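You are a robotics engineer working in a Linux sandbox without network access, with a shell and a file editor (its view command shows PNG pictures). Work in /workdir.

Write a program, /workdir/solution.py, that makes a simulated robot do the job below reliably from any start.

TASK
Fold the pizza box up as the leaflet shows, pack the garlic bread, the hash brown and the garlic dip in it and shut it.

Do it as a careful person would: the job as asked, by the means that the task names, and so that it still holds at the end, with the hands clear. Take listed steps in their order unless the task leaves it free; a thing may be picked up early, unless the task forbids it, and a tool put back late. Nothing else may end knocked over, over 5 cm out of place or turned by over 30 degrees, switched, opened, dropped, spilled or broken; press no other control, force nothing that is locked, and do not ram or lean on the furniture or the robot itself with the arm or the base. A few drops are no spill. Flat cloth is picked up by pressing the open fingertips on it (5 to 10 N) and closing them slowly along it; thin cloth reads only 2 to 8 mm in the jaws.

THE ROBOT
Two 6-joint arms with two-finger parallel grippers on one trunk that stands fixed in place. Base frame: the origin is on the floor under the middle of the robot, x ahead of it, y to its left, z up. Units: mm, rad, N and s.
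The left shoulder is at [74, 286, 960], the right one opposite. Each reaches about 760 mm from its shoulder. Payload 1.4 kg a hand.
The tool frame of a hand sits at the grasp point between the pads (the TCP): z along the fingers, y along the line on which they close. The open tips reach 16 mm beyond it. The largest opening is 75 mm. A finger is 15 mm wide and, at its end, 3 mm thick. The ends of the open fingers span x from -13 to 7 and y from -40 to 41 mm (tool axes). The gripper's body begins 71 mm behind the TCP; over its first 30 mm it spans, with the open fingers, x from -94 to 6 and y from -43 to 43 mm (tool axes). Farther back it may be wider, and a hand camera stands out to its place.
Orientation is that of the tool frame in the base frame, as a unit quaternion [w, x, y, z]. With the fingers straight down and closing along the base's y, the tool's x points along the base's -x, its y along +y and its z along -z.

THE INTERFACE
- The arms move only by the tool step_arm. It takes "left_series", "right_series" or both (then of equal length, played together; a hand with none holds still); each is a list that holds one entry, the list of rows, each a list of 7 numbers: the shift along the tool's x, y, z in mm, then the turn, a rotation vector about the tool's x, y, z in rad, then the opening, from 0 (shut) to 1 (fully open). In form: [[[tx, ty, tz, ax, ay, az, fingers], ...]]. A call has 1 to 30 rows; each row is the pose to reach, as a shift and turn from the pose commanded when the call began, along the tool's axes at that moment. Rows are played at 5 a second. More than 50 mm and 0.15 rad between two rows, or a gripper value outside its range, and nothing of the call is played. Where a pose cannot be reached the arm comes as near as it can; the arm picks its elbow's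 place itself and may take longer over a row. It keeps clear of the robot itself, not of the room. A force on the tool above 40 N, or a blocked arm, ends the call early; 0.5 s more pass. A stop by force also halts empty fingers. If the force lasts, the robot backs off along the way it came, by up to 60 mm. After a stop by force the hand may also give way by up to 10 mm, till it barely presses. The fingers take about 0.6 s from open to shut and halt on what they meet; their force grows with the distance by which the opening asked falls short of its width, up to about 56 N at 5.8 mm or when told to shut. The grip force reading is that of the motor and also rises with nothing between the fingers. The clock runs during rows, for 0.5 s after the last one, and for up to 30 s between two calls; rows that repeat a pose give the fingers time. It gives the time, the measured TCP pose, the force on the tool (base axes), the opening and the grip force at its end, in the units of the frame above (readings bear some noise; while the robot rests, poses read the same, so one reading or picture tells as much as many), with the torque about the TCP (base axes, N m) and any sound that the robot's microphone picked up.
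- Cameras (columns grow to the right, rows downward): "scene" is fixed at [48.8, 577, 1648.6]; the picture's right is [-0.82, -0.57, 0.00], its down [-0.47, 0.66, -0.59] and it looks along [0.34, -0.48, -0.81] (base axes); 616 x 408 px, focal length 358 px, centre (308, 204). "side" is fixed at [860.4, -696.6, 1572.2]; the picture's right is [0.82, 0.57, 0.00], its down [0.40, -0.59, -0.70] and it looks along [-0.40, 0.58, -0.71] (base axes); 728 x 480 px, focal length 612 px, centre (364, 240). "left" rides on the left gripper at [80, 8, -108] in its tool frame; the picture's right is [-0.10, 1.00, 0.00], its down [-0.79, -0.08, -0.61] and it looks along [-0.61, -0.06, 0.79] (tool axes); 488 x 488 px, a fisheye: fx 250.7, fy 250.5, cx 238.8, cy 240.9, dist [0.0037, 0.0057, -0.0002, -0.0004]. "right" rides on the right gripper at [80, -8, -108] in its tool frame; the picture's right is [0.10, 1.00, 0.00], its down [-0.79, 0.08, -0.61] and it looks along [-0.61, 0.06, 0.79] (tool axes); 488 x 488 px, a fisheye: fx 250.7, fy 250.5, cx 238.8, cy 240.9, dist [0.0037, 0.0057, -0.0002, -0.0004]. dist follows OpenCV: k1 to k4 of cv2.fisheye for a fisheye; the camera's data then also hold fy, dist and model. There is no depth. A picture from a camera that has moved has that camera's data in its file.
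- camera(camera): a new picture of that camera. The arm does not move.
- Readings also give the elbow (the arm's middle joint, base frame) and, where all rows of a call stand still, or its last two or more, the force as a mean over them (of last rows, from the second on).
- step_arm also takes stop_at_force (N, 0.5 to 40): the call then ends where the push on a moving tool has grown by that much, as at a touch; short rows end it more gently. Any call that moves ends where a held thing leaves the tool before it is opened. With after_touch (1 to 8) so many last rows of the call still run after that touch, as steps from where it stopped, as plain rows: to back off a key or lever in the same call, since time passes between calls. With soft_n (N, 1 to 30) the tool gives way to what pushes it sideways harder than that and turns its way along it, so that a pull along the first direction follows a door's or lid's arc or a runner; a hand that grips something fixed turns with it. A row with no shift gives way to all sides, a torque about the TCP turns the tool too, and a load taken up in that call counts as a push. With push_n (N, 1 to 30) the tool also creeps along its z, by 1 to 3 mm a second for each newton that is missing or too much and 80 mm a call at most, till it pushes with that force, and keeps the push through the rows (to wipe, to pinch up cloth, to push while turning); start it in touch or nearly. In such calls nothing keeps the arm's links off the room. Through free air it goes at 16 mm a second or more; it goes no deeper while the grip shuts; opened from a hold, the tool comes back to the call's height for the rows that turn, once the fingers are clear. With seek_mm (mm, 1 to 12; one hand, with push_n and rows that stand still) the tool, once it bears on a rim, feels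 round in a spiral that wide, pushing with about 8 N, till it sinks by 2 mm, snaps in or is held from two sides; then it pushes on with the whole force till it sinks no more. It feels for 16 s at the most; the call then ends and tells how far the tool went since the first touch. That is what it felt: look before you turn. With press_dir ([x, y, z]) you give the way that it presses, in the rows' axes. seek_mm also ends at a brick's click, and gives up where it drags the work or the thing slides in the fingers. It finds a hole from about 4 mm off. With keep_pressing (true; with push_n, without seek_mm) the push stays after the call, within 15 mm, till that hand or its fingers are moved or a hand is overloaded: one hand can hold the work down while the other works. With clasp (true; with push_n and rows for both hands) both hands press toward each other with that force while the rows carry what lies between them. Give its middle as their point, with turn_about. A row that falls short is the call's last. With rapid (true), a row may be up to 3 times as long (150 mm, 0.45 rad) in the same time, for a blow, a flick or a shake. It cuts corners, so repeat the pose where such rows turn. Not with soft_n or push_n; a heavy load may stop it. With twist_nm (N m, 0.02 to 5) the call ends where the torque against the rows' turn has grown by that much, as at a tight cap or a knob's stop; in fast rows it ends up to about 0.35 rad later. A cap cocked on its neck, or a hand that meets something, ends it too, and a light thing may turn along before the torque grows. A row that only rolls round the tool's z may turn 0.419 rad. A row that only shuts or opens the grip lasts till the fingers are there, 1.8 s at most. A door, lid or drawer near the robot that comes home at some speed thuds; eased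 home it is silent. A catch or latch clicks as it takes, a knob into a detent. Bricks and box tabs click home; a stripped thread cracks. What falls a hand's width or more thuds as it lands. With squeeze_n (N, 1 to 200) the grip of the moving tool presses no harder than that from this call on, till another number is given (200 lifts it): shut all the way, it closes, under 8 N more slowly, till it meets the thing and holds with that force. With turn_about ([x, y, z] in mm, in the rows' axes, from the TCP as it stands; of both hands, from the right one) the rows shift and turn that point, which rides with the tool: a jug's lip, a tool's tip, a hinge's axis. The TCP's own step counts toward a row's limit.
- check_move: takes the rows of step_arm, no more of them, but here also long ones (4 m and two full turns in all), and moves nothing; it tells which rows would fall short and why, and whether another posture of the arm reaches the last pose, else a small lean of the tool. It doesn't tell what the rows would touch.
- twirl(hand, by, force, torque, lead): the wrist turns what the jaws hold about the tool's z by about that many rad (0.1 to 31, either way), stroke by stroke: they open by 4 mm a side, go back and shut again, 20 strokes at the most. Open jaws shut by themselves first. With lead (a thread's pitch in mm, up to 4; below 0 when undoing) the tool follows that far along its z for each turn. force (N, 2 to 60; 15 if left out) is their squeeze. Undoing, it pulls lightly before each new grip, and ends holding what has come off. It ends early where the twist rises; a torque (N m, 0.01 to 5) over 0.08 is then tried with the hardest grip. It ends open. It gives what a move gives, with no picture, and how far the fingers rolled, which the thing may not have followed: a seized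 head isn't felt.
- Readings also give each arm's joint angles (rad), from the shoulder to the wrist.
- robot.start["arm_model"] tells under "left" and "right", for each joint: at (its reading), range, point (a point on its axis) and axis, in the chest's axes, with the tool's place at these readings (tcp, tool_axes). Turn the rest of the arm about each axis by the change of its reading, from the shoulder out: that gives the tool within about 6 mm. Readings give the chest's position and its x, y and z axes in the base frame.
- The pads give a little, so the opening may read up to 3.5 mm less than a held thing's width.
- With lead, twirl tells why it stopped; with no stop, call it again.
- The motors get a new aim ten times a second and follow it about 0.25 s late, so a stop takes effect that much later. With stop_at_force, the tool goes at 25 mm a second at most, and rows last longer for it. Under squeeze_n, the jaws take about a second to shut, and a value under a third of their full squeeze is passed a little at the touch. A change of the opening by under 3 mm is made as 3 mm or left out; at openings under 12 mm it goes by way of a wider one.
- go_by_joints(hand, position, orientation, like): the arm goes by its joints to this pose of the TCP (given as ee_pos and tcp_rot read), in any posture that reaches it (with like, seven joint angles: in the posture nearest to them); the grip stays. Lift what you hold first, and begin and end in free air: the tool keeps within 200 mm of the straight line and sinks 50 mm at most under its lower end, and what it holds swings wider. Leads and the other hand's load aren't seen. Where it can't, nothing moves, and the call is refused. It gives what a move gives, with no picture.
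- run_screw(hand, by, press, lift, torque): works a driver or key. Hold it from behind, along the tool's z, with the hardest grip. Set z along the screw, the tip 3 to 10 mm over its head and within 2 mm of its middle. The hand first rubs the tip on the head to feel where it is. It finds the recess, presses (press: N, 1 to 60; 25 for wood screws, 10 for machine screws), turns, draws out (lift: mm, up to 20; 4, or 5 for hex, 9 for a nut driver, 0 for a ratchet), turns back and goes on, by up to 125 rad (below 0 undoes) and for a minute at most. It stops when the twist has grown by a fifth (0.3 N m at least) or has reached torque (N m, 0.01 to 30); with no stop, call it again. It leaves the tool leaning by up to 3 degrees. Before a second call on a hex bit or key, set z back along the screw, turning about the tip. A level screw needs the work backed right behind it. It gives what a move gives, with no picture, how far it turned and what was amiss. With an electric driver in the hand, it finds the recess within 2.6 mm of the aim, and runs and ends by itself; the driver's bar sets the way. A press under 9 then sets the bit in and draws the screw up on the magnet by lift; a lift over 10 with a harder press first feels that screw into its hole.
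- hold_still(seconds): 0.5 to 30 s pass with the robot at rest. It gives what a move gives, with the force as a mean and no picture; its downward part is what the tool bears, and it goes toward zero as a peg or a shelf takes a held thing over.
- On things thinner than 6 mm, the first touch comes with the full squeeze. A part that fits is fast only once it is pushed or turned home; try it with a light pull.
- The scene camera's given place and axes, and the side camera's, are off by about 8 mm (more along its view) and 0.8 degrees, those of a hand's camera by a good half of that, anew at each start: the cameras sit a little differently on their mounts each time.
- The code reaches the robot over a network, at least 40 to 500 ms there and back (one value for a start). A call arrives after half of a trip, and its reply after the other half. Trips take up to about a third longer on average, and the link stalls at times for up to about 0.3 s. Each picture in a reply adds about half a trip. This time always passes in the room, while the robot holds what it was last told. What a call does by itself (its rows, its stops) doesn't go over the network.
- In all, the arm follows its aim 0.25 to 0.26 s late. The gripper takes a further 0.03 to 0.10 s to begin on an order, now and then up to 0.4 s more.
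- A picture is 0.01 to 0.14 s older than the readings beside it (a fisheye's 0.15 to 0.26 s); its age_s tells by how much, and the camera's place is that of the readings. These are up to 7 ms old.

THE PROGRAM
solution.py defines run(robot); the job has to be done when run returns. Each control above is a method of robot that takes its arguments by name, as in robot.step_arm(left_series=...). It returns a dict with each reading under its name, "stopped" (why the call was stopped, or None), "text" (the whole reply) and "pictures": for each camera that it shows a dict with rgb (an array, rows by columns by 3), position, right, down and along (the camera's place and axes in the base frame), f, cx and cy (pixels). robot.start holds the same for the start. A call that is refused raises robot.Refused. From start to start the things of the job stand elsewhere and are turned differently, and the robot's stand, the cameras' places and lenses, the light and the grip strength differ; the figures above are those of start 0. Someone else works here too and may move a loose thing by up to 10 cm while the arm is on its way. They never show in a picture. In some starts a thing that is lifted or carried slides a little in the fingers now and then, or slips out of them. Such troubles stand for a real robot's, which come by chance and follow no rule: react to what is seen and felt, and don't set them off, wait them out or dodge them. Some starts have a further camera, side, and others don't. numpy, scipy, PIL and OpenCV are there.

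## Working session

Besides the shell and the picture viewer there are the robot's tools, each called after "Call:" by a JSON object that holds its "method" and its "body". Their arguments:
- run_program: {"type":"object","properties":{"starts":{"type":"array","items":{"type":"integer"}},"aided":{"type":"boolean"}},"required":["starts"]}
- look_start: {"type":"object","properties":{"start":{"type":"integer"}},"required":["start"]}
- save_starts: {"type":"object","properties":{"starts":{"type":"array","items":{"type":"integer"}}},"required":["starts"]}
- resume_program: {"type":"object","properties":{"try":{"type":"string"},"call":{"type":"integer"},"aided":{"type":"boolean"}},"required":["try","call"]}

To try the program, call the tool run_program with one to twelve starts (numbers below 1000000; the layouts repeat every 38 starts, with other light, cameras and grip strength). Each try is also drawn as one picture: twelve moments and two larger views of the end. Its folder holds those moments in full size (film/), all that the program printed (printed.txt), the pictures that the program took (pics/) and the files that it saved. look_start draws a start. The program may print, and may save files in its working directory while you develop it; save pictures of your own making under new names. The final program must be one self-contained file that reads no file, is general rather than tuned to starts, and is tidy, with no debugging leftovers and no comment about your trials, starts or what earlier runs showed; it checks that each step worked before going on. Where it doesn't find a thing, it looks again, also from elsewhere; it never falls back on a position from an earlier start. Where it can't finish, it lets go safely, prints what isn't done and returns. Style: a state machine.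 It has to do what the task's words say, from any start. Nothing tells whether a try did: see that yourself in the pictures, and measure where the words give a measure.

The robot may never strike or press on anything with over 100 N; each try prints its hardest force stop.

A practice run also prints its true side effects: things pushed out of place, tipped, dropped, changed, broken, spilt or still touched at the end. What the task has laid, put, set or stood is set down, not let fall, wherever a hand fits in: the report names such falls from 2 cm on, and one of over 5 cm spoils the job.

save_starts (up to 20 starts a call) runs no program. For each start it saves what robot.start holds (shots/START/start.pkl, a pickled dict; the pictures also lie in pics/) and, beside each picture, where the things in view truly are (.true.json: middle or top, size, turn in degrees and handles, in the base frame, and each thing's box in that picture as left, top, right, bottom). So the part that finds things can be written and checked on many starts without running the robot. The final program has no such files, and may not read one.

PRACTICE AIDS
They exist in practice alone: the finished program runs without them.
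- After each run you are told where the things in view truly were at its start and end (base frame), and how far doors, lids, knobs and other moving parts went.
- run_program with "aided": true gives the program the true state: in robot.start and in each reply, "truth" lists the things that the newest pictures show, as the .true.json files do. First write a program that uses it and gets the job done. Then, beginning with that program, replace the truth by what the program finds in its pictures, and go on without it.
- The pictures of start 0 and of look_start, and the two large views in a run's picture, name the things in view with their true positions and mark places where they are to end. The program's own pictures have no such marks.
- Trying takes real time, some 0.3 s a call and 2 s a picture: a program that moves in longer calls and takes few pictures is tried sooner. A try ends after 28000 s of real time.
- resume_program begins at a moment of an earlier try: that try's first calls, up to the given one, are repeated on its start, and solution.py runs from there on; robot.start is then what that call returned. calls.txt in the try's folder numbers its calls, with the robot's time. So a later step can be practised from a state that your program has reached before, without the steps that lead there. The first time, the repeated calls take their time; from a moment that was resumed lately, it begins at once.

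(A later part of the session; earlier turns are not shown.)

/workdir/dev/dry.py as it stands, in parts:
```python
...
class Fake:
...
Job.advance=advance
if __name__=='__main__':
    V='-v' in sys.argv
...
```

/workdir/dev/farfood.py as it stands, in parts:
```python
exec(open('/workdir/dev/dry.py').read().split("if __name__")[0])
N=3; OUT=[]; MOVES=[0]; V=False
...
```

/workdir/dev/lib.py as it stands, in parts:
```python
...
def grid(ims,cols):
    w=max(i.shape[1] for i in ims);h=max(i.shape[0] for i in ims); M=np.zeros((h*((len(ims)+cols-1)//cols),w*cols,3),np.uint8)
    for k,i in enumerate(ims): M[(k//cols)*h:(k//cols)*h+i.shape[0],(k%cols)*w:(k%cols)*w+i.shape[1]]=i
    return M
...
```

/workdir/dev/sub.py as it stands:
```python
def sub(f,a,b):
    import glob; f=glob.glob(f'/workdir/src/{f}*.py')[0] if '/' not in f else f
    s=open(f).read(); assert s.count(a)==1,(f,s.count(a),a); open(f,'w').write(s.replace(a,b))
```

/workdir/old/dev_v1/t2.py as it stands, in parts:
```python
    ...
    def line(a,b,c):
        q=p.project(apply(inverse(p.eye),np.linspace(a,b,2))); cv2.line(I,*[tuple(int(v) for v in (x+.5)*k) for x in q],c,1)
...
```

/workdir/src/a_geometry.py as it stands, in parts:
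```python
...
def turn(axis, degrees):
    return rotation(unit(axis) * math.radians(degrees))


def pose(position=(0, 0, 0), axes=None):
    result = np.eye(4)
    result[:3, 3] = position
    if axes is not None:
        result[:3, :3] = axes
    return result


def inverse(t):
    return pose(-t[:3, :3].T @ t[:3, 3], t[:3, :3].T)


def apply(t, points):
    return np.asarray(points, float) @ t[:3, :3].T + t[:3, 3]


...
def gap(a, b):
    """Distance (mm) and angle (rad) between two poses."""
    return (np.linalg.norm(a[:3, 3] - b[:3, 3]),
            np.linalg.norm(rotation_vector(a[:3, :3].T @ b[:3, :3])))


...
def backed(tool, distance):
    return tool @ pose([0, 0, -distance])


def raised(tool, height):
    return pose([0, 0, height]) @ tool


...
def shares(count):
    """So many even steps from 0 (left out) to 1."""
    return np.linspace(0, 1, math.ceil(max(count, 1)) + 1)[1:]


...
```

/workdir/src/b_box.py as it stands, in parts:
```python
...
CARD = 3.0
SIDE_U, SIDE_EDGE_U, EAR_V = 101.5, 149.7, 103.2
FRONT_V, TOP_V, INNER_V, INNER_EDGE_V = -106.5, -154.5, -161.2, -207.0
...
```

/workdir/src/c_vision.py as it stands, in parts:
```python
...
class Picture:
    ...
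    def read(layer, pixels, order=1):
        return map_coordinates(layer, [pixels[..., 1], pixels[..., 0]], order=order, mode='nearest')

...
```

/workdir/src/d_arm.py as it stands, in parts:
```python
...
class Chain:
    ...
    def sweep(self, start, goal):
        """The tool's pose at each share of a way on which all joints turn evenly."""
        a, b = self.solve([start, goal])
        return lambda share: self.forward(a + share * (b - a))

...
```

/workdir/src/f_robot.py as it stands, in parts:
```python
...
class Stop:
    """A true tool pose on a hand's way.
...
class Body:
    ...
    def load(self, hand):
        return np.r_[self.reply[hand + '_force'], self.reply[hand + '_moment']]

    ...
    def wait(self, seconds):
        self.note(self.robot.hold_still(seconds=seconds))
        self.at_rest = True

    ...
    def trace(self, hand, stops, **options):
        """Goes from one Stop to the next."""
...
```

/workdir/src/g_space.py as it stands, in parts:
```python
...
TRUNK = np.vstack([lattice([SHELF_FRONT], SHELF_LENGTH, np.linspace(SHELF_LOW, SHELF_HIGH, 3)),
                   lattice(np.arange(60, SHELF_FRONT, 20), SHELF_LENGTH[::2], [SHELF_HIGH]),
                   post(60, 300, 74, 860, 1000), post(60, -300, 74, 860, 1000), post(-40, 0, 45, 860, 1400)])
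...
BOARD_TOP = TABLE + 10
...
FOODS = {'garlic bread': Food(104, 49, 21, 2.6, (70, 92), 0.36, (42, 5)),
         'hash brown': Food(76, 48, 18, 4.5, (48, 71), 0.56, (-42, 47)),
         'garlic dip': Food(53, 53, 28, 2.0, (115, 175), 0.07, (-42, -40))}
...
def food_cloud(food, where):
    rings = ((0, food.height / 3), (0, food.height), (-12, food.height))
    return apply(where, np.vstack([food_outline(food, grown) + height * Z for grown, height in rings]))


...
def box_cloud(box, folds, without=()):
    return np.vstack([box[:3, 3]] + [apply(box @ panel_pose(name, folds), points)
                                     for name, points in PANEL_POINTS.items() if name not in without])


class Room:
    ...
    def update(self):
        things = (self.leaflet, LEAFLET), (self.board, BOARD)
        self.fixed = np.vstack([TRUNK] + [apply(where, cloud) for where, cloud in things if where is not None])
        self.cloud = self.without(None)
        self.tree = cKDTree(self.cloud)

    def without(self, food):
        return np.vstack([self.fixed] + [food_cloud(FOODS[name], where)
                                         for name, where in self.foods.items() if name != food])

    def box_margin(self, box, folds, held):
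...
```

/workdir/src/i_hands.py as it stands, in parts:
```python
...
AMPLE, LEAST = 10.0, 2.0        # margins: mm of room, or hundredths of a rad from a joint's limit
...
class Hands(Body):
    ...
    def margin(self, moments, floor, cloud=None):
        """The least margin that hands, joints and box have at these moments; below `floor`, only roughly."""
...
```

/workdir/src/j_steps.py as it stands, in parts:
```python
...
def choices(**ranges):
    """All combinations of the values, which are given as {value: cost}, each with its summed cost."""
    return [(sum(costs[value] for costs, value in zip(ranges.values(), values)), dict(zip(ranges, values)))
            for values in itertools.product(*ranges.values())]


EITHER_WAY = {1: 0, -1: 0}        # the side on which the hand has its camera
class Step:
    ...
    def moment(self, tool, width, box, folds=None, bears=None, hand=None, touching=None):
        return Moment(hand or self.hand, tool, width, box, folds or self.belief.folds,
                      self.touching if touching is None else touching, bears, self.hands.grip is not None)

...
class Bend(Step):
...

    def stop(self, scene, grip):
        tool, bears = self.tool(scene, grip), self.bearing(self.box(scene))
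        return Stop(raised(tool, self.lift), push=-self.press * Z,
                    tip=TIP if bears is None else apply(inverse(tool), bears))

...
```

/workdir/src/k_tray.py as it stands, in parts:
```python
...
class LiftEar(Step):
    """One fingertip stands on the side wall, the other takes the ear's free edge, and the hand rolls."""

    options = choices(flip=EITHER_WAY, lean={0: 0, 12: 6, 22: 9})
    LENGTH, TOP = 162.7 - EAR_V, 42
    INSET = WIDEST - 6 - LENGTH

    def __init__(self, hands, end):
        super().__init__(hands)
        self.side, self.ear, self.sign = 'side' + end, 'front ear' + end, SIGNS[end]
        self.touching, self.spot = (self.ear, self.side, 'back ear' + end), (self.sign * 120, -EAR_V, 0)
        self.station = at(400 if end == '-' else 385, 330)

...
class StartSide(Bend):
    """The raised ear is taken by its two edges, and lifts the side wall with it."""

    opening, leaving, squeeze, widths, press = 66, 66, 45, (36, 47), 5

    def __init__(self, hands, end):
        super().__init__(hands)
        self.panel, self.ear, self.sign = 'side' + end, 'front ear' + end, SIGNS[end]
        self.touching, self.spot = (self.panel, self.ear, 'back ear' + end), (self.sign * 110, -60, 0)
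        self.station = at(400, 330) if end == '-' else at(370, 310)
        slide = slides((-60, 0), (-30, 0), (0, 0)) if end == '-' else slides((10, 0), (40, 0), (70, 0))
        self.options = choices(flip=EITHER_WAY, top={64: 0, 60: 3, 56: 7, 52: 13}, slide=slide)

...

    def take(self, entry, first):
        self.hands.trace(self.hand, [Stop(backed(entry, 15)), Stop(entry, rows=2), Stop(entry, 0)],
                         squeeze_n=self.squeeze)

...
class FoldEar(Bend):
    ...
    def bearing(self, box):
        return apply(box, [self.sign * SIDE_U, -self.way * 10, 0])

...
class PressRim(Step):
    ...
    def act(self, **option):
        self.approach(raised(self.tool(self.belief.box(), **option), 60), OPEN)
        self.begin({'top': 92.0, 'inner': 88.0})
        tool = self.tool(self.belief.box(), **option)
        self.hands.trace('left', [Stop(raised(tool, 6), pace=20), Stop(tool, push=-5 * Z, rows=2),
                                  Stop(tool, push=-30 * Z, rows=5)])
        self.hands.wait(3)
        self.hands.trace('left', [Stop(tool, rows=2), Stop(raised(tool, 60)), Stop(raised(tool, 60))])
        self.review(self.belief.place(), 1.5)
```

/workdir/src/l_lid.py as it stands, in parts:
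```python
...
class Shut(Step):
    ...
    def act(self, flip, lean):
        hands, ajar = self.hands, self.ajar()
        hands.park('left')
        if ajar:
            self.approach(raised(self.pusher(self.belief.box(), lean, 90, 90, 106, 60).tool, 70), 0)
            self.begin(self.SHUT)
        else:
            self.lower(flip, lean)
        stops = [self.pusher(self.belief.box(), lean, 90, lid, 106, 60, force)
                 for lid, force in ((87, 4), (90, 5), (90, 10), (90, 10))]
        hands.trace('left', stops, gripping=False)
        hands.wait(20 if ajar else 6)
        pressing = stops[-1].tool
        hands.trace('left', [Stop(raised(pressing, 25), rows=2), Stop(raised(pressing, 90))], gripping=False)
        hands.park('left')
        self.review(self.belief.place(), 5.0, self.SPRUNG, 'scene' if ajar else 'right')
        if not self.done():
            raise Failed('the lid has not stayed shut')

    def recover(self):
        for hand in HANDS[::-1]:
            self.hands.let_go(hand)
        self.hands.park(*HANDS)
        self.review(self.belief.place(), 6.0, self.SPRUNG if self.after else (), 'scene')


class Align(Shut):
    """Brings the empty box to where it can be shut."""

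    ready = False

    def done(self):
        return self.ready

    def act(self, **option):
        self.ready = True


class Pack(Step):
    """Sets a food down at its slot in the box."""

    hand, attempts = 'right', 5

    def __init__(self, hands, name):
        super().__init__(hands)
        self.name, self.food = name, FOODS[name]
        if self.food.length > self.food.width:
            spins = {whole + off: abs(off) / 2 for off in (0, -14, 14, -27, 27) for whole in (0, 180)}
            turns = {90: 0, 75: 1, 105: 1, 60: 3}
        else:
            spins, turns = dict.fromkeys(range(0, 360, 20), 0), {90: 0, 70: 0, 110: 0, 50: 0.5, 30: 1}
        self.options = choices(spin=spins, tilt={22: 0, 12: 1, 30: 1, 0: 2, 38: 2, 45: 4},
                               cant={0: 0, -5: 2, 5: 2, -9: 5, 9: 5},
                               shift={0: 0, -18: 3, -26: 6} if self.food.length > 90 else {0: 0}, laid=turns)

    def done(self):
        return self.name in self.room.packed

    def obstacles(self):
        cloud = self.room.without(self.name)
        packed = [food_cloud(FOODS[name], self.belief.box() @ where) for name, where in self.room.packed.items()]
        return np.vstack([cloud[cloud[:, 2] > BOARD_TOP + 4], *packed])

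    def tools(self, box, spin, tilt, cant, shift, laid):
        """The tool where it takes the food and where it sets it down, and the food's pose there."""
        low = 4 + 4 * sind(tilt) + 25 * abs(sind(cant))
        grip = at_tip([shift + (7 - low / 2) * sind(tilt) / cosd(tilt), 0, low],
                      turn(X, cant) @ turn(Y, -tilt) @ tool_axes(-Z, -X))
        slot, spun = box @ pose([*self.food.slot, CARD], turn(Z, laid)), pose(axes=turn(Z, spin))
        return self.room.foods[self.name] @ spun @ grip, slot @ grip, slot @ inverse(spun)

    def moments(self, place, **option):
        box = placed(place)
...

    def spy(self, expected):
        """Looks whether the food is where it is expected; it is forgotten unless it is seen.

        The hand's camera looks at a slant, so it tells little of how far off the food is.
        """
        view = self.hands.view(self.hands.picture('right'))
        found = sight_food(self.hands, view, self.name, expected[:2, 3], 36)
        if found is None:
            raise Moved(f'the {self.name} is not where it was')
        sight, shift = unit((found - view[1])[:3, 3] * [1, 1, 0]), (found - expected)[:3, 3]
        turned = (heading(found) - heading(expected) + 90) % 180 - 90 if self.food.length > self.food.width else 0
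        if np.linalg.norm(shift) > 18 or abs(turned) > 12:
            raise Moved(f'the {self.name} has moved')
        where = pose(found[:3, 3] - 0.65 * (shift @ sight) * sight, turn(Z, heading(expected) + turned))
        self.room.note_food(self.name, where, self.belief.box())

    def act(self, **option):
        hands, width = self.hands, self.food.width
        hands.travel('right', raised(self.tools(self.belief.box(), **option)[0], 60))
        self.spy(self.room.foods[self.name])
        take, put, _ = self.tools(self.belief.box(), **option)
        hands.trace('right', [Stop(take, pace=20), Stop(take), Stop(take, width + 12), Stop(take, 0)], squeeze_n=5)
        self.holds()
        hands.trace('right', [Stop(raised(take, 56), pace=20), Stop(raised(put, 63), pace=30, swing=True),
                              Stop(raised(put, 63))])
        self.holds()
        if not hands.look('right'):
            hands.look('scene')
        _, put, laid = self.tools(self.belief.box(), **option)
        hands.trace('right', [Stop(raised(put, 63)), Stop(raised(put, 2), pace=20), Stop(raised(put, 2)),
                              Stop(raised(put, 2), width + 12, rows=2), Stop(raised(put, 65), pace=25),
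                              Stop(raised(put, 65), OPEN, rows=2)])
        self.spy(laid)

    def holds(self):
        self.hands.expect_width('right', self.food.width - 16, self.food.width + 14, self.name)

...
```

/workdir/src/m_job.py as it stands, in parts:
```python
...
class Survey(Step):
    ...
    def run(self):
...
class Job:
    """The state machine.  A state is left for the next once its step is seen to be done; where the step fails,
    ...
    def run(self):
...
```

View /workdir/view/a.png

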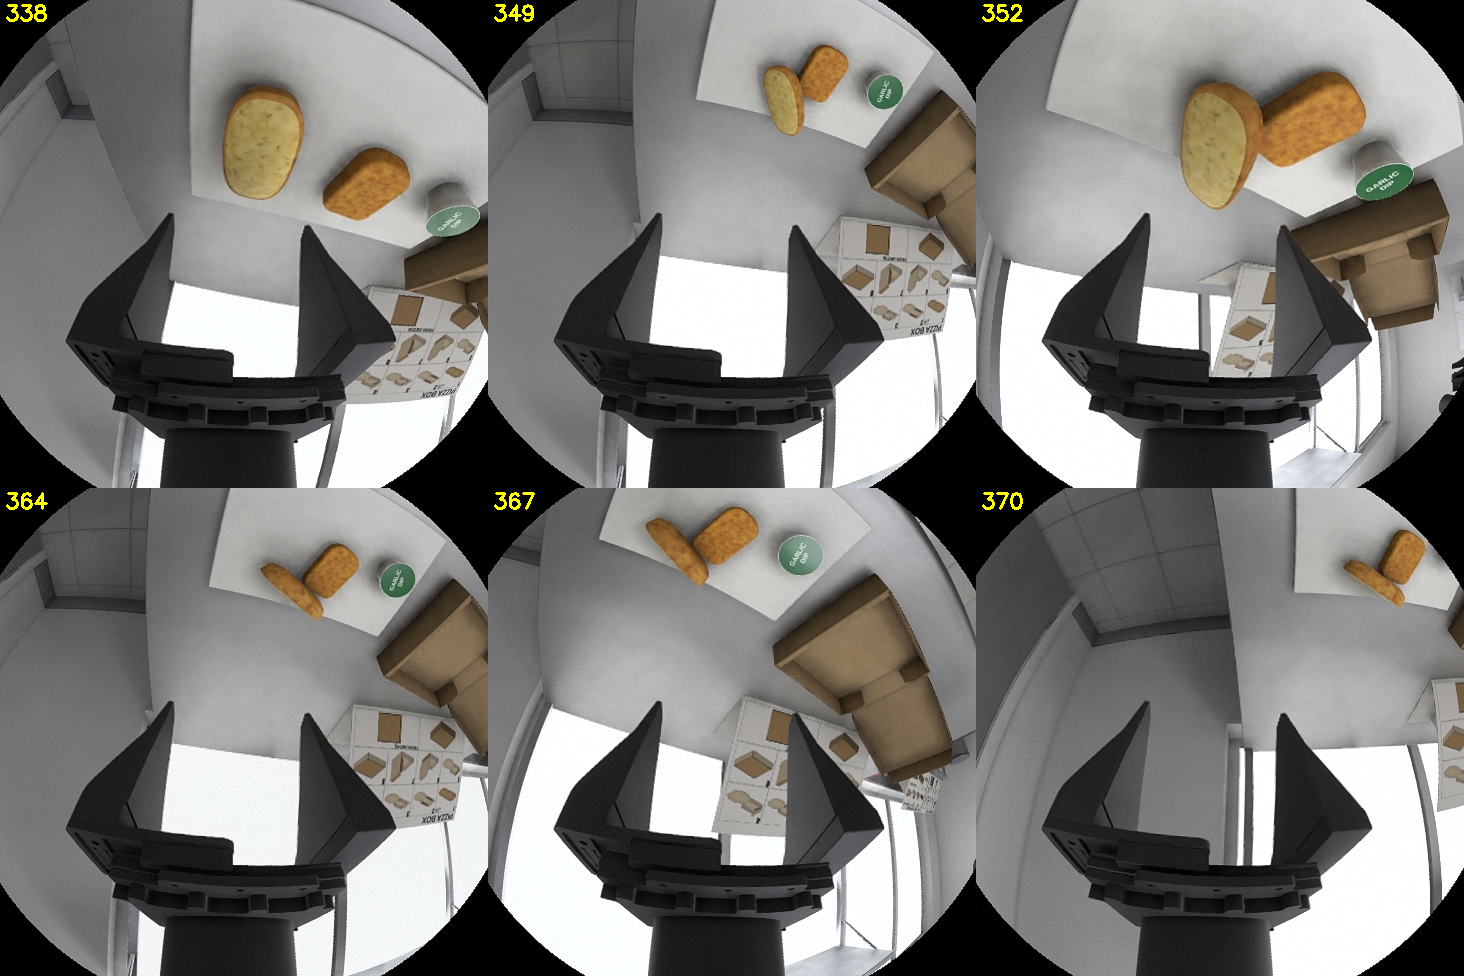

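```bash
cd /workdir && cp -r src old/src_073 && python3 - <<'P'
exec(open('dev/sub.py').read())
sub('k_','''        self.hands.trace('left', [Stop(raised(tool, 6), pace=20), Stop(tool, push=-5 * Z, rows=2),
                                  Stop(tool, push=-30 * Z, rows=5)])
        self.hands.wait(3)
''','''        self.hands.trace('left', [Stop(raised(tool, 6), pace=20), Stop(tool, push=-5 * Z, rows=2)])
        for push in (26, 33, 40, 47, 54):
            self.hands.trace('left', [Stop(tool, push=-push * Z, rows=4)])
            if self.hands.load('left')[2] > 23:
                break
        self.hands.wait(3)
''')
sub('k_','''    opening, leaving, squeeze, widths, press = 66, 66, 45, (36, 47), 5
''','''    opening, leaving, squeeze, widths = 66, 66, 45, (36, 47)
''')
sub('k_','''    def take(self, entry, first):
        self.hands.trace(self.hand, [Stop(backed(entry, 15)), Stop(entry, rows=2), Stop(entry, 0)],
''','''    def pressure(self, box):
        """A blank that juts far over the table's edge would tip."""
        return np.interp(self.room.edge - apply(box, [self.sign * SIDE_U, FRONT_V, 0])[0], [30, 80], [5, 2])

    def take(self, entry, first):
        self.hands.trace(self.hand, [Stop(backed(entry, 15)), Stop(entry, rows=2), Stop(entry, 0)],
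''')
sub('j_','''    def stop(self, scene, grip):
        tool, bears = self.tool(scene, grip), self.bearing(self.box(scene))
        return Stop(raised(tool, self.lift), push=-self.press * Z,
''','''    def pressure(self, box):
        return self.press

    def stop(self, scene, grip):
        tool, bears = self.tool(scene, grip), self.bearing(self.box(scene))
        return Stop(raised(tool, self.lift), push=-self.pressure(self.box(scene)) * Z,
''')
sub('k_','''    options = choices(flip=EITHER_WAY, lean={0: 0, 12: 6, 22: 9})
''','''    options, attempts = choices(flip=EITHER_WAY, lean={0: 0, 12: 6, 22: 9}), 8
''')
sub('l_','''    """Sets a food down at its slot in the box."""

    hand, attempts = 'right', 5

    def __init__(self, hands, name):
        super().__init__(hands)
        self.name, self.food = name, FOODS[name]
        if self.food.length > self.food.width:
            spins = {whole + off: abs(off) / 2 for off in (0, -14, 14, -27, 27) for whole in (0, 180)}
            turns = {90: 0, 75: 1, 105: 1, 60: 3}
        else:
            spins, turns = dict.fromkeys(range(0, 360, 20), 0), {90: 0, 70: 0, 110: 0, 50: 0.5, 30: 1}
        self.options = choices(spin=spins, tilt={22: 0, 12: 1, 30: 1, 0: 2, 38: 2, 45: 4},
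                               cant={0: 0, -5: 2, 5: 2, -9: 5, 9: 5},
                               shift={0: 0, -18: 3, -26: 6} if self.food.length > 90 else {0: 0}, laid=turns)

    def done(self):
        return self.name in self.room.packed

    def obstacles(self):
        cloud = self.room.without(self.name)
        packed = [food_cloud(FOODS[name], self.belief.box() @ where) for name, where in self.room.packed.items()]
        return np.vstack([cloud[cloud[:, 2] > BOARD_TOP + 4], *packed])

    def tools(self, box, spin, tilt, cant, shift, laid):
''','''    """Sets a food down at a free slot in the box."""

    hand, attempts = 'right', 6
    SLOTS = list(itertools.product((-42, 42, 0), (47, -40, 5)))
    DETOURS = [0 * X] + [far * turn(Z, angle) @ X for far in (70, 130) for angle in range(0, 360, 30)]

    def __init__(self, hands, name):
        super().__init__(hands)
        self.name, self.food = name, FOODS[name]

    def done(self):
        return self.name in self.room.packed

    def other_foods(self):
        """Their points, on the table and in the box."""
        foods = {**self.room.foods, **{name: self.belief.box() @ where for name, where in self.room.packed.items()}}
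        return np.vstack([TRUNK[:1]] + [food_cloud(FOODS[name], foods[name]) for name in foods if name != self.name])

    def obstacles(self):
        return np.vstack([self.room.fixed[self.room.fixed[:, 2] > BOARD_TOP + 4], self.other_foods()])

    def ways(self):
        """The grips and slots to choose from."""
        food, others = self.food, cKDTree(apply(inverse(self.belief.box()), self.other_foods()))
        free = [slot for slot in dict.fromkeys([food.slot, *self.SLOTS]) if abs(slot[1]) + food.length / 2 < 90 and
                others.query(food_cloud(food, pose([*slot, CARD], turn(Z, 90))))[0].min() > 12]
        if food.length > food.width:
            spins = {whole + off: abs(off) / 2 for off in (0, -14, 14, -27, 27) for whole in (0, 180)}
            turns = {90: 0, 75: 1, 105: 1, 60: 3}
        else:
            spins, turns = dict.fromkeys(range(0, 360, 20), 0), {90: 0, 70: 0, 110: 0, 50: 0.5, 30: 1}
        return choices(spin=spins, tilt={22: 0, 12: 1, 30: 1, 0: 2, 38: 2, 45: 4}, cant={0: 0, -5: 2, 5: 2, -9: 5, 9: 5},
                       shift={0: 0, -18: 3, -26: 6} if food.length > 90 else {0: 0}, laid=turns,
                       slot=dict(zip(free, (0, 14, 16))))

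    def tools(self, box, spin, tilt, cant, shift, laid, slot):
''')
sub('l_','''        slot, spun = box @ pose([*self.food.slot, CARD], turn(Z, laid)), pose(axes=turn(Z, spin))
        return self.room.foods[self.name] @ spun @ grip, slot @ grip, slot @ inverse(spun)
''','''        goal, spun = box @ pose([*slot, CARD], turn(Z, laid)), pose(axes=turn(Z, spin))
        return self.room.foods[self.name] @ spun @ grip, goal @ grip, goal @ inverse(spun)
''')
sub('l_','''        if not self.done():
            super().run()
''','''        if not self.done():
            self.options = self.ways()
            super().run()

    def detour(self, take, start, end):
        """The pose by way of which the food is carried: over the table and, where there is room, round other food."""
        chain, box, cloud = self.hands.chains['right'], self.belief.box(), self.obstacles()
        held = apply(inverse(take), food_cloud(self.food, self.room.foods[self.name]))[::3]
        below = [(cKDTree(points[:, :2]), weight) for points, weight in
                 ((self.other_foods(), 8), (box_cloud(box, self.belief.folds, ('floor',)), 3))]

        def cost(via):
            tools = [leg(share) for leg in (chain.sweep(start, via), chain.sweep(via, end)) for share in shares(10)]
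            if self.hands.margin([self.moment(tool, self.food.width, box) for tool in tools], LEAST, cloud) <= LEAST:
                return np.inf
            spots = [apply(tool, held)[:, :2] for tool in (start, *tools)]
            return sum(np.linalg.norm((b - a).mean(0)) * (1 + 30 * (b[:, 0].mean() < self.room.edge + 30) + sum(
                weight for tree, weight in below if tree.query(b)[0].min() < 12)) for a, b in zip(spots, spots[1:]))

        return min((pose(shift) @ start for shift in self.DETOURS), key=cost)
''')
sub('l_','''        take, put, _ = self.tools(self.belief.box(), **option)
        hands.trace('right', [Stop(take, pace=20), Stop(take), Stop(take, width + 12), Stop(take, 0)], squeeze_n=5)
        self.holds()
        hands.trace('right', [Stop(raised(take, 56), pace=20), Stop(raised(put, 63), pace=30, swing=True),
                              Stop(raised(put, 63))])
''','''        take, put, _ = self.tools(self.belief.box(), **option)
        hands.trace('right', [Stop(take, pace=20), Stop(take), Stop(take, width + 12), Stop(take, 0)], squeeze_n=5)
        self.holds()
        start, end = raised(take, 56), raised(put, 63)
        carry = [Stop(tool, pace=24, swing=True) for tool in (self.detour(take, start, end), end)]
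        hands.trace('right', [Stop(start, pace=20), *carry, Stop(end)])
''')
sub('g_','''        self.cloud = self.without(None)
        self.tree = cKDTree(self.cloud)

    def without(self, food):
        return np.vstack([self.fixed] + [food_cloud(FOODS[name], where)
                                         for name, where in self.foods.items() if name != food])
''','''        self.cloud = np.vstack([self.fixed] + [food_cloud(FOODS[name], where) for name, where in self.foods.items()])
        self.tree = cKDTree(self.cloud)
''')
P
grep -n "without(" src/*.py dev/*.py | grep -v "def "; cat > dev/detour.py <<'P'
exec(open('/workdir/dev/dry.py').read().split("if __name__")[0])
import io
d0=Pack.detour; IM=[]
def detour(s,take,start,end):
    t=time.time(); via=d0(s,take,start,end); dt=time.time()-t
    I=np.full((450,300,3),255,np.uint8); px=lambda p:(int((p[0]-150)/2),int((400-p[1])/2))
    for p in box_cloud(s.belief.box(),s.belief.folds,('floor',)): cv2.circle(I,px(p),1,(80,120,160),-1)
    for p in s.other_foods(): cv2.circle(I,px(p),1,(0,0,255),-1)
    for p in s.room.fixed: cv2.circle(I,px(p),0,(150,150,150),-1)
    cv2.line(I,px((s.room.edge,400)),px((s.room.edge,-500)),(0,0,0))
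    ch=s.hands.chains['right']; held=apply(inverse(take),food_cloud(s.food,s.room.foods[s.name]))[:30]
    for leg in (ch.sweep(start,via),ch.sweep(via,end)):
        for k in np.linspace(0,1,7): cv2.polylines(I,[np.array([px(p) for p in apply(leg(k),held)])],True,(0,160,0))
    cv2.putText(I,'%d %s %.1fs'%(N,s.name[-5:],dt),(3,14),0,.5,(0,0,0)); IM.append(I); return via
Pack.detour=detour; V=False
for N in [int(a) for a in sys.argv[1:]]:
    OUT=[]; MOVES=[0]; job=Job(Fake(N)); job.withdraw=lambda:None; t0=time.time()
    with contextlib.suppress(KeyboardInterrupt): job.run()
    print(N,OUT,'%.0f'%(time.time()-t0))
cv2.imwrite('/workdir/view/a.png',grid(IM,6))
P
python3 dev/detour.py 17 28 1 3
```

```text
The box is folded, packed and shut.
17 ['raise front wall:m5/c2', 'roll front wall over:m5/c3'] 56
The box is folded, packed and shut.
28 [] 13
The box is folded, packed and shut.
1 ['fold far side:m4/c2'] 27
The box is folded, packed and shut.
3 ['pack garlic bread:m10/c16'] 15
```

View /workdir/view/a.png

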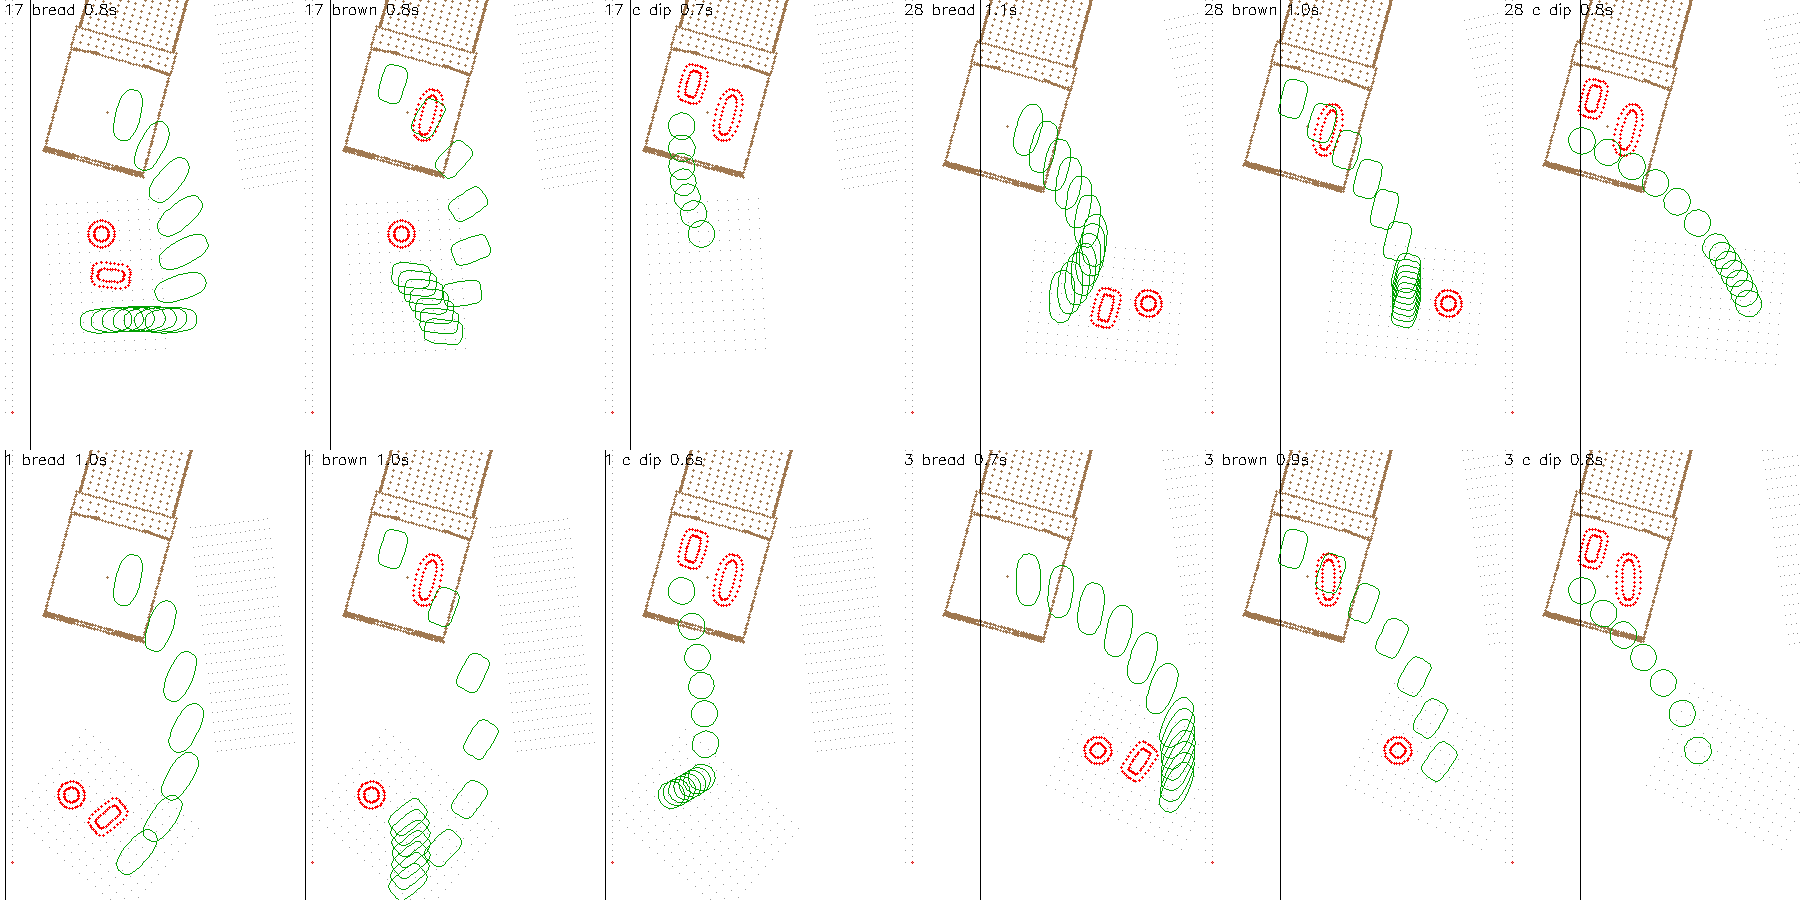

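```bash
cd /workdir && python3 - <<'P'
exec(open('dev/sub.py').read())
s=open('src/l_lid.py').read()
a=s.index('    def detour(self'); b=s.index('    def spy(self')
s=s[:a]+'''    def route(self, take, put):
        """The poses through which the food is carried: over the table and, where there is room, round other food."""
        chain, box, cloud = self.hands.chains['right'], self.belief.box(), self.obstacles()
        held = apply(inverse(take), food_cloud(self.food, self.room.foods[self.name]))[::3]
        below = [(cKDTree(points[:, :2]), weight) for points, weight in
                 ((self.other_foods(), 8), (box_cloud(box, self.belief.folds, ('floor',)), 3))]

        def cost(a, b):
            tools = list(map(chain.sweep(a, b), np.linspace(0, 1, 3 + int(gap(a, b)[0] / 30))))
            if self.hands.margin([self.moment(tool, self.food.width, box) for tool in tools], 0, cloud) <= 0:
                return np.inf
            spots = [apply(tool, held)[:, :2] for tool in tools]
            risks = [30 * (spot[:, 0].mean() < self.room.edge + 25) +
                     sum(weight for tree, weight in below if tree.query(spot)[0].min() < 12) for spot in spots]
            return np.linalg.norm(np.diff(np.mean(spots, 1), axis=0), axis=1).sum() * (1 + np.mean(risks))

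        start, end = raised(take, 56), raised(put, 63)
        outs = [(cost(start, via), via) for via in (pose(shift) @ start for shift in self.DETOURS)]
        ins = [(cost(via, end), via) for via in (pose(-far * box[:3, 1]) @ end for far in (0, 110, 190))]
        (_, out), (_, into) = min(itertools.product(outs, ins),
                                  key=lambda pair: pair[0][0] + pair[1][0] + cost(pair[0][1], pair[1][1]))
        return [start, out, into, end, end]

'''+s[b:]
open('src/l_lid.py','w').write(s)
sub('l_','''        take, put, _ = self.tools(self.belief.box(), **option)
        hands.trace('right', [Stop(take, pace=20), Stop(take), Stop(take, width + 12), Stop(take, 0)], squeeze_n=5)
        self.holds()
        start, end = raised(take, 56), raised(put, 63)
        carry = [Stop(tool, pace=24, swing=True) for tool in (self.detour(take, start, end), end)]
        hands.trace('right', [Stop(start, pace=20), *carry, Stop(end)])
''','''        take, put, _ = self.tools(self.belief.box(), **option)
        hands.trace('right', [Stop(take, pace=20), Stop(take), Stop(take, width + 12), Stop(take, 0)], squeeze_n=5)
        self.holds()
        hands.trace('right', [Stop(tool, pace=24, swing=True) for tool in self.route(take, put)])
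''')
s=open('dev/detour.py').read()
s=s.replace("d0=Pack.detour","d0=Pack.route").replace("def detour(s,take,start,end):","def detour(s,take,put):").replace("via=d0(s,take,start,end)","via=d0(s,take,put)").replace("(ch.sweep(start,via),ch.sweep(via,end))","[ch.sweep(a,b) for a,b in zip(via,via[1:])]").replace("Pack.detour=","Pack.route=").replace("np.linspace(0,1,7)","np.linspace(0,1,5)")
open('dev/detour.py','w').write(s)
P
python3 dev/detour.py 17 28 1 3
```

```text
The box is folded, packed and shut.
17 ['raise front wall:m5/c2', 'roll front wall over:m5/c3'] 44
The box is folded, packed and shut.
28 [] 15
The box is folded, packed and shut.
1 ['fold far side:m4/c2'] 28
The box is folded, packed and shut.
3 ['pack garlic bread:m10/c16'] 15
```

View /workdir/view/a.png

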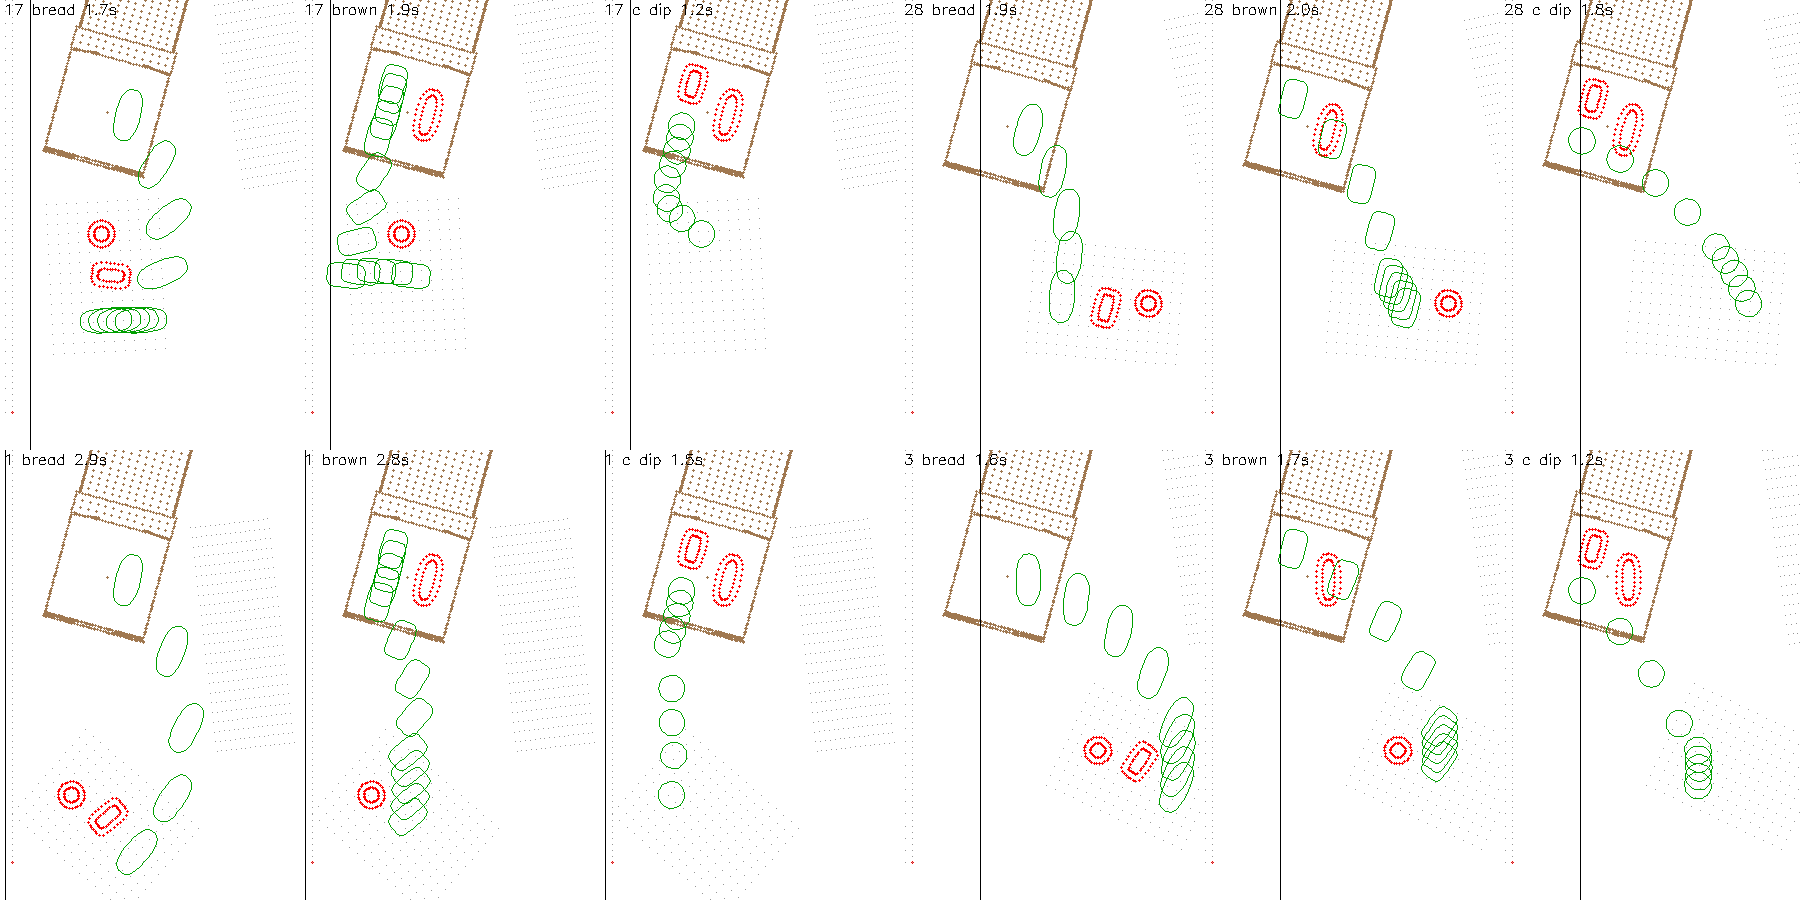

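```bash
cd /workdir && dev/mk
```

```text
(no output)
```

Call:
{"method": "run_program", "body": {"starts": [380,382,385,388,391,392,394,400,401,406,412,413], "aided": true}}

```text
start 380: the program ran to its end; ended at 336 s after 152 calls; force stops 2, the hardest at 40 N; side effects: none; picture: runs/074_start380/film.png
truly, at the start (base frame, mm): pizza box middle [433.0, 95.0, 741.0], turned 11.0 degrees; garlic bread middle [609.0, -292.0, 760.0], turned -103.0 degrees; pizza box inside top [432.0, 97.0, 743.0], turned 11.0 degrees; hash brown middle [526.0, -255.0, 759.0], turned -113.0 degrees; garlic dip middle [441.0, -250.0, 764.0], turned -95.0 degrees; pizza box left side middle [309.0, 70.0, 741.0], turned to 0.0 degrees (shut 90.0, open 0.0); pizza box left back ear middle [284.0, 198.0, 741.0], turned to 0.0 degrees (shut 90.0, open 0.0); pizza box left front ear middle [336.0, -59.0, 741.0], turned to -0.0 degrees (shut 90.0, open 0.0); pizza box back wall middle [407.0, 223.0, 741.0], turned to -0.0 degrees (shut 90.0, open 0.0); pizza box front wall middle [458.0, -33.0, 741.0], turned to -0.0 degrees (shut 90.0, open 0.0); pizza box wall top middle [464.0, -60.0, 741.0], turned to 0.0 degrees (shut 90.0, open 0.0); pizza box inner wall middle [469.0, -86.0, 741.0], turned to 0.0 degrees (shut 90.0, open 0.0); pizza box right side middle [556.0, 120.0, 741.0], turned to 0.0 degrees (shut 90.0, open 0.0); pizza box left lid wing middle [268.0, 327.0, 741.0], turned to 0.0 degrees (shut 90.0, open 0.0); pizza box right back ear middle [530.0, 248.0, 741.0], turned to 0.0 degrees (shut 90.0, open 0.0); pizza box lid middle [382.0, 347.0, 741.0], turned to 0.0 degrees (shut 90.0, open 0.0)
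truly, at the end (base frame, mm): pizza box middle [400.0, 319.0, 742.0], turned 0.0 degrees; garlic bread middle [609.0, -292.0, 760.0], turned -103.0 degrees; pizza box inside top [400.0, 320.0, 743.0], turned 0.0 degrees; hash brown middle [526.0, -255.0, 759.0], turned -113.0 degrees; garlic dip middle [441.0, -250.0, 764.0], turned -95.0 degrees; pizza box left back ear middle [276.0, 449.0, 746.0], turned to 0.2 degrees (shut 90.0, open 0.0); pizza box left lid wing middle [285.0, 579.0, 742.0], turned to 1.1 degrees (shut 90.0, open 0.0); pizza box left side middle [275.0, 319.0, 745.0], turned to 9.4 degrees (shut 90.0, open 0.0); pizza box back wall middle [401.0, 449.0, 742.0], turned to -0.0 degrees (shut 90.0, open 0.0); pizza box lid middle [401.0, 575.0, 741.0], turned to 0.0 degrees (shut 90.0, open 0.0); pizza box left front ear middle [279.0, 199.0, 769.0], turned to 55.5 degrees (shut 90.0, open 0.0); pizza box lid flap middle [402.0, 696.0, 741.0], turned to 0.0 degrees (shut 90.0, open 0.0); pizza box right back ear middle [526.0, 449.0, 742.0], turned to 0.1 degrees (shut 90.0, open 0.0); pizza box right lid wing middle [517.0, 578.0, 742.0], turned to 0.2 degrees (shut 90.0, open 0.0); order board middle [528.0, -266.0, 745.0], turned -107.0 degrees; pizza box right side middle [526.0, 318.0, 742.0], turned to 0.2 degrees (shut 90.0, open 0.0)
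truly, parts that move: pizza box left side turns from 90 (shut) to 0 (open) degrees: 0 at the start, -0.1 to 39.2 on the way, 9.4 at the end; pizza box left back ear turns from 90 (shut) to 0 (open) degrees: 0 at the start, 0 to 0.2 on the way, 0.2 at the end; pizza box left front ear turns from 90 (shut) to 0 (open) degrees: -0 at the start, -0 to 107.8 on the way, 55.5 at the end; pizza box back wall turns from 90 (shut) to 0 (open) degrees: -0 at the start, -0.1 to 1.3 on the way, -0 at the end; pizza box front wall turns from 90 (shut) to 0 (open) degrees: -0 at the start, -0.3 to 0.9 on the way, 0.5 at the end; pizza box wall top turns from 90 (shut) to 0 (open) degrees: 0 at the start, 0 to 0.6 on the way, 0.5 at the end; pizza box inner wall turns from 90 (shut) to 0 (open) degrees: 0 at the start, 0 to 0 on the way, -0 at the end; pizza box right side turns from 90 (shut) to 0 (open) degrees: 0 at the start, 0 to 0.2 on the way, 0.2 at the end
start the near side: the left arm stopped: stopped in row 8 (left hand): the force on the tool passed its limit at 40 N (the readings are from after the stop); the commanded pose is now the measured one
start the near side: the left arm stopped: stopped in row 7 (left hand): the force on the tool passed its limit at 40 N (the readings are from after the stop); the commanded pose is now the measured one
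Giving up: cannot lift the near ear.  Not done: lift the near ear, start the near side, lift the far ear, start the far side, fold the far side, fold the near side, fold the far front ear, fold the near front ear, fold the far back ear, fold the near back ear, raise the front wall, crease the rim, roll the front wall over, press the tabs home, raise the back wall, take the box up, fold the first wing, fold the second wing, put the box down, fold the flap, set the box ready, pack the garlic bread, pack the hash brown, pack the garlic dip, shut the lid.

start 382: the program ran to its end; ended at 792 s after 316 calls; force stops 0; side effects: none; picture: runs/074_start382/film.png
truly, at the start (base frame, mm): pizza box middle [373.0, 127.0, 741.0], turned -5.0 degrees; garlic bread middle [394.0, -213.0, 760.0], turned -11.0 degrees; pizza box inside top [373.0, 129.0, 743.0], turned -5.0 degrees; hash brown middle [361.0, -298.0, 759.0], turned -21.0 degrees; garlic dip middle [359.0, -383.0, 764.0], turned -3.0 degrees; pizza box left front ear middle [237.0, 6.0, 741.0], turned to -0.0 degrees (shut 90.0, open 0.0); pizza box left side middle [248.0, 138.0, 741.0], turned to 0.0 degrees (shut 90.0, open 0.0); pizza box front wall middle [362.0, -3.0, 741.0], turned to -0.0 degrees (shut 90.0, open 0.0); pizza box wall top middle [360.0, -31.0, 741.0], turned to 0.0 degrees (shut 90.0, open 0.0); pizza box inner wall middle [357.0, -57.0, 741.0], turned to 0.0 degrees (shut 90.0, open 0.0); order board middle [372.0, -296.0, 745.0], turned -15.0 degrees; pizza box right front ear middle [487.0, -16.0, 741.0], turned to -0.0 degrees (shut 90.0, open 0.0); pizza box left back ear middle [259.0, 267.0, 741.0], turned to 0.0 degrees (shut 90.0, open 0.0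); pizza box right side middle [498.0, 116.0, 741.0], turned to 0.0 degrees (shut 90.0, open 0.0); pizza box back wall middle [384.0, 257.0, 741.0], turned to -0.0 degrees (shut 90.0, open 0.0); pizza box right back ear middle [509.0, 246.0, 741.0], turned to 0.0 degrees (shut 90.0, open 0.0)
truly, at the end (base frame, mm): pizza box middle [378.0, 141.0, 741.0], turned -17.0 degrees; garlic bread middle [420.0, 131.0, 753.0], turned 58.0 degrees; pizza box inside top [378.0, 143.0, 743.0], turned -17.0 degrees; hash brown middle [349.0, 194.0, 752.0], turned 73.0 degrees; garlic dip middle [326.0, 110.0, 757.0], turned 90.0 degrees; order board middle [372.0, -296.0, 745.0], turned -15.0 degrees; pizza box left back ear middle [336.0, 262.0, 766.0], turned to 89.5 degrees (shut 90.0, open 0.0); pizza box back wall middle [409.0, 244.0, 766.0], turned to 87.5 degrees (shut 90.0, open 0.0); pizza box left lid wing middle [286.0, 173.0, 767.0], turned to 91.4 degrees (shut 90.0, open 0.0); pizza box left side middle [280.0, 170.0, 766.0], turned to 89.5 degrees (shut 90.0, open 0.0); pizza box right back ear middle [479.0, 218.0, 766.0], turned to 89.5 degrees (shut 90.0, open 0.0); pizza box lid middle [380.0, 148.0, 786.0], turned to 94.4 degrees (shut 90.0, open 0.0)
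truly, parts that move: pizza box left front ear turns from 90 (shut) to 0 (open) degrees: -0 at the start, -0 to 149.6 on the way, 89.6 at the end; pizza box left side turns from 90 (shut) to 0 (open) degrees: 0 at the start, -0.1 to 134.1 on the way, 89.5 at the end; pizza box front wall turns from 90 (shut) to 0 (open) degrees: -0 at the start, -1.3 to 90.6 on the way, 89.4 at the end; pizza box wall top turns from 90 (shut) to 0 (open) degrees: 0 at the start, 0 to 97.4 on the way, 86.6 at the end; pizza box inner wall turns from 90 (shut) to 0 (open) degrees: 0 at the start, 0 to 110.8 on the way, 92.5 at the end; pizza box right front ear turns from 90 (shut) to 0 (open) degrees: -0 at the start, -37 to 140.7 on the way, 89.6 at the end; pizza box left back ear turns from 90 (shut) to 0 (open) degrees: 0 at the start, -0.3 to 138.5 on the way, 89.5 at the end; pizza box right side turns from 90 (shut) to 0 (open) degrees: 0 at the start, -0.1 to 150 on the way, 89.6 at the end
The box is folded, packed and shut.

start 385: the program ran to its end; ended at 841 s after 313 calls; force stops 0; side effects: none; picture: runs/074_start385/film.png
truly, at the start (base frame, mm): pizza box middle [447.0, 73.0, 741.0], turned -9.0 degrees; garlic bread middle [528.0, -210.0, 760.0], turned 17.0 degrees; pizza box inside top [448.0, 75.0, 743.0], turned -9.0 degrees; hash brown middle [538.0, -300.0, 759.0], turned 7.0 degrees; garlic dip middle [576.0, -376.0, 764.0], turned 25.0 degrees; pizza box left side middle [323.0, 92.0, 741.0], turned to 0.0 degrees (shut 90.0, open 0.0); pizza box left front ear middle [303.0, -38.0, 741.0], turned to -0.0 degrees (shut 90.0, open 0.0); pizza box left back ear middle [343.0, 221.0, 741.0], turned to 0.0 degrees (shut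 90.0, open 0.0); pizza box front wall middle [427.0, -56.0, 741.0], turned to -0.0 degrees (shut 90.0, open 0.0); pizza box back wall middle [467.0, 203.0, 741.0], turned to -0.0 degrees (shut 90.0, open 0.0); pizza box wall top middle [423.0, -83.0, 741.0], turned to 0.0 degrees (shut 90.0, open 0.0); pizza box inner wall middle [419.0, -110.0, 741.0], turned to 0.0 degrees (shut 90.0, open 0.0); pizza box right side middle [571.0, 54.0, 741.0], turned to 0.0 degrees (shut 90.0, open 0.0); pizza box left lid wing middle [372.0, 347.0, 741.0], turned to 0.0 degrees (shut 90.0, open 0.0); pizza box right front ear middle [551.0, -77.0, 741.0], turned to -0.0 degrees (shut 90.0, open 0.0); pizza box right back ear middle [591.0, 183.0, 741.0], turned to 0.0 degrees (shut 90.0, open 0.0)
truly, at the end (base frame, mm): pizza box middle [372.0, 148.0, 741.0], turned -16.0 degrees; garlic bread middle [413.0, 139.0, 753.0], turned 74.0 degrees; pizza box inside top [372.0, 150.0, 743.0], turned -16.0 degrees; hash brown middle [340.0, 199.0, 752.0], turned 73.0 degrees; garlic dip middle [320.0, 121.0, 757.0], turned 120.0 degrees; pizza box left back ear middle [328.0, 268.0, 766.0], turned to 89.5 degrees (shut 90.0, open 0.0); pizza box back wall middle [401.0, 252.0, 766.0], turned to 87.5 degrees (shut 90.0, open 0.0); pizza box left lid wing middle [280.0, 179.0, 767.0], turned to 91.7 degrees (shut 90.0, open 0.0); pizza box left side middle [274.0, 176.0, 766.0], turned to 89.6 degrees (shut 90.0, open 0.0); order board middle [547.0, -293.0, 745.0], turned 13.0 degrees; pizza box right back ear middle [472.0, 228.0, 766.0], turned to 89.5 degrees (shut 90.0, open 0.0); pizza box lid middle [374.0, 155.0, 786.0], turned to 94.4 degrees (shut 90.0, open 0.0)
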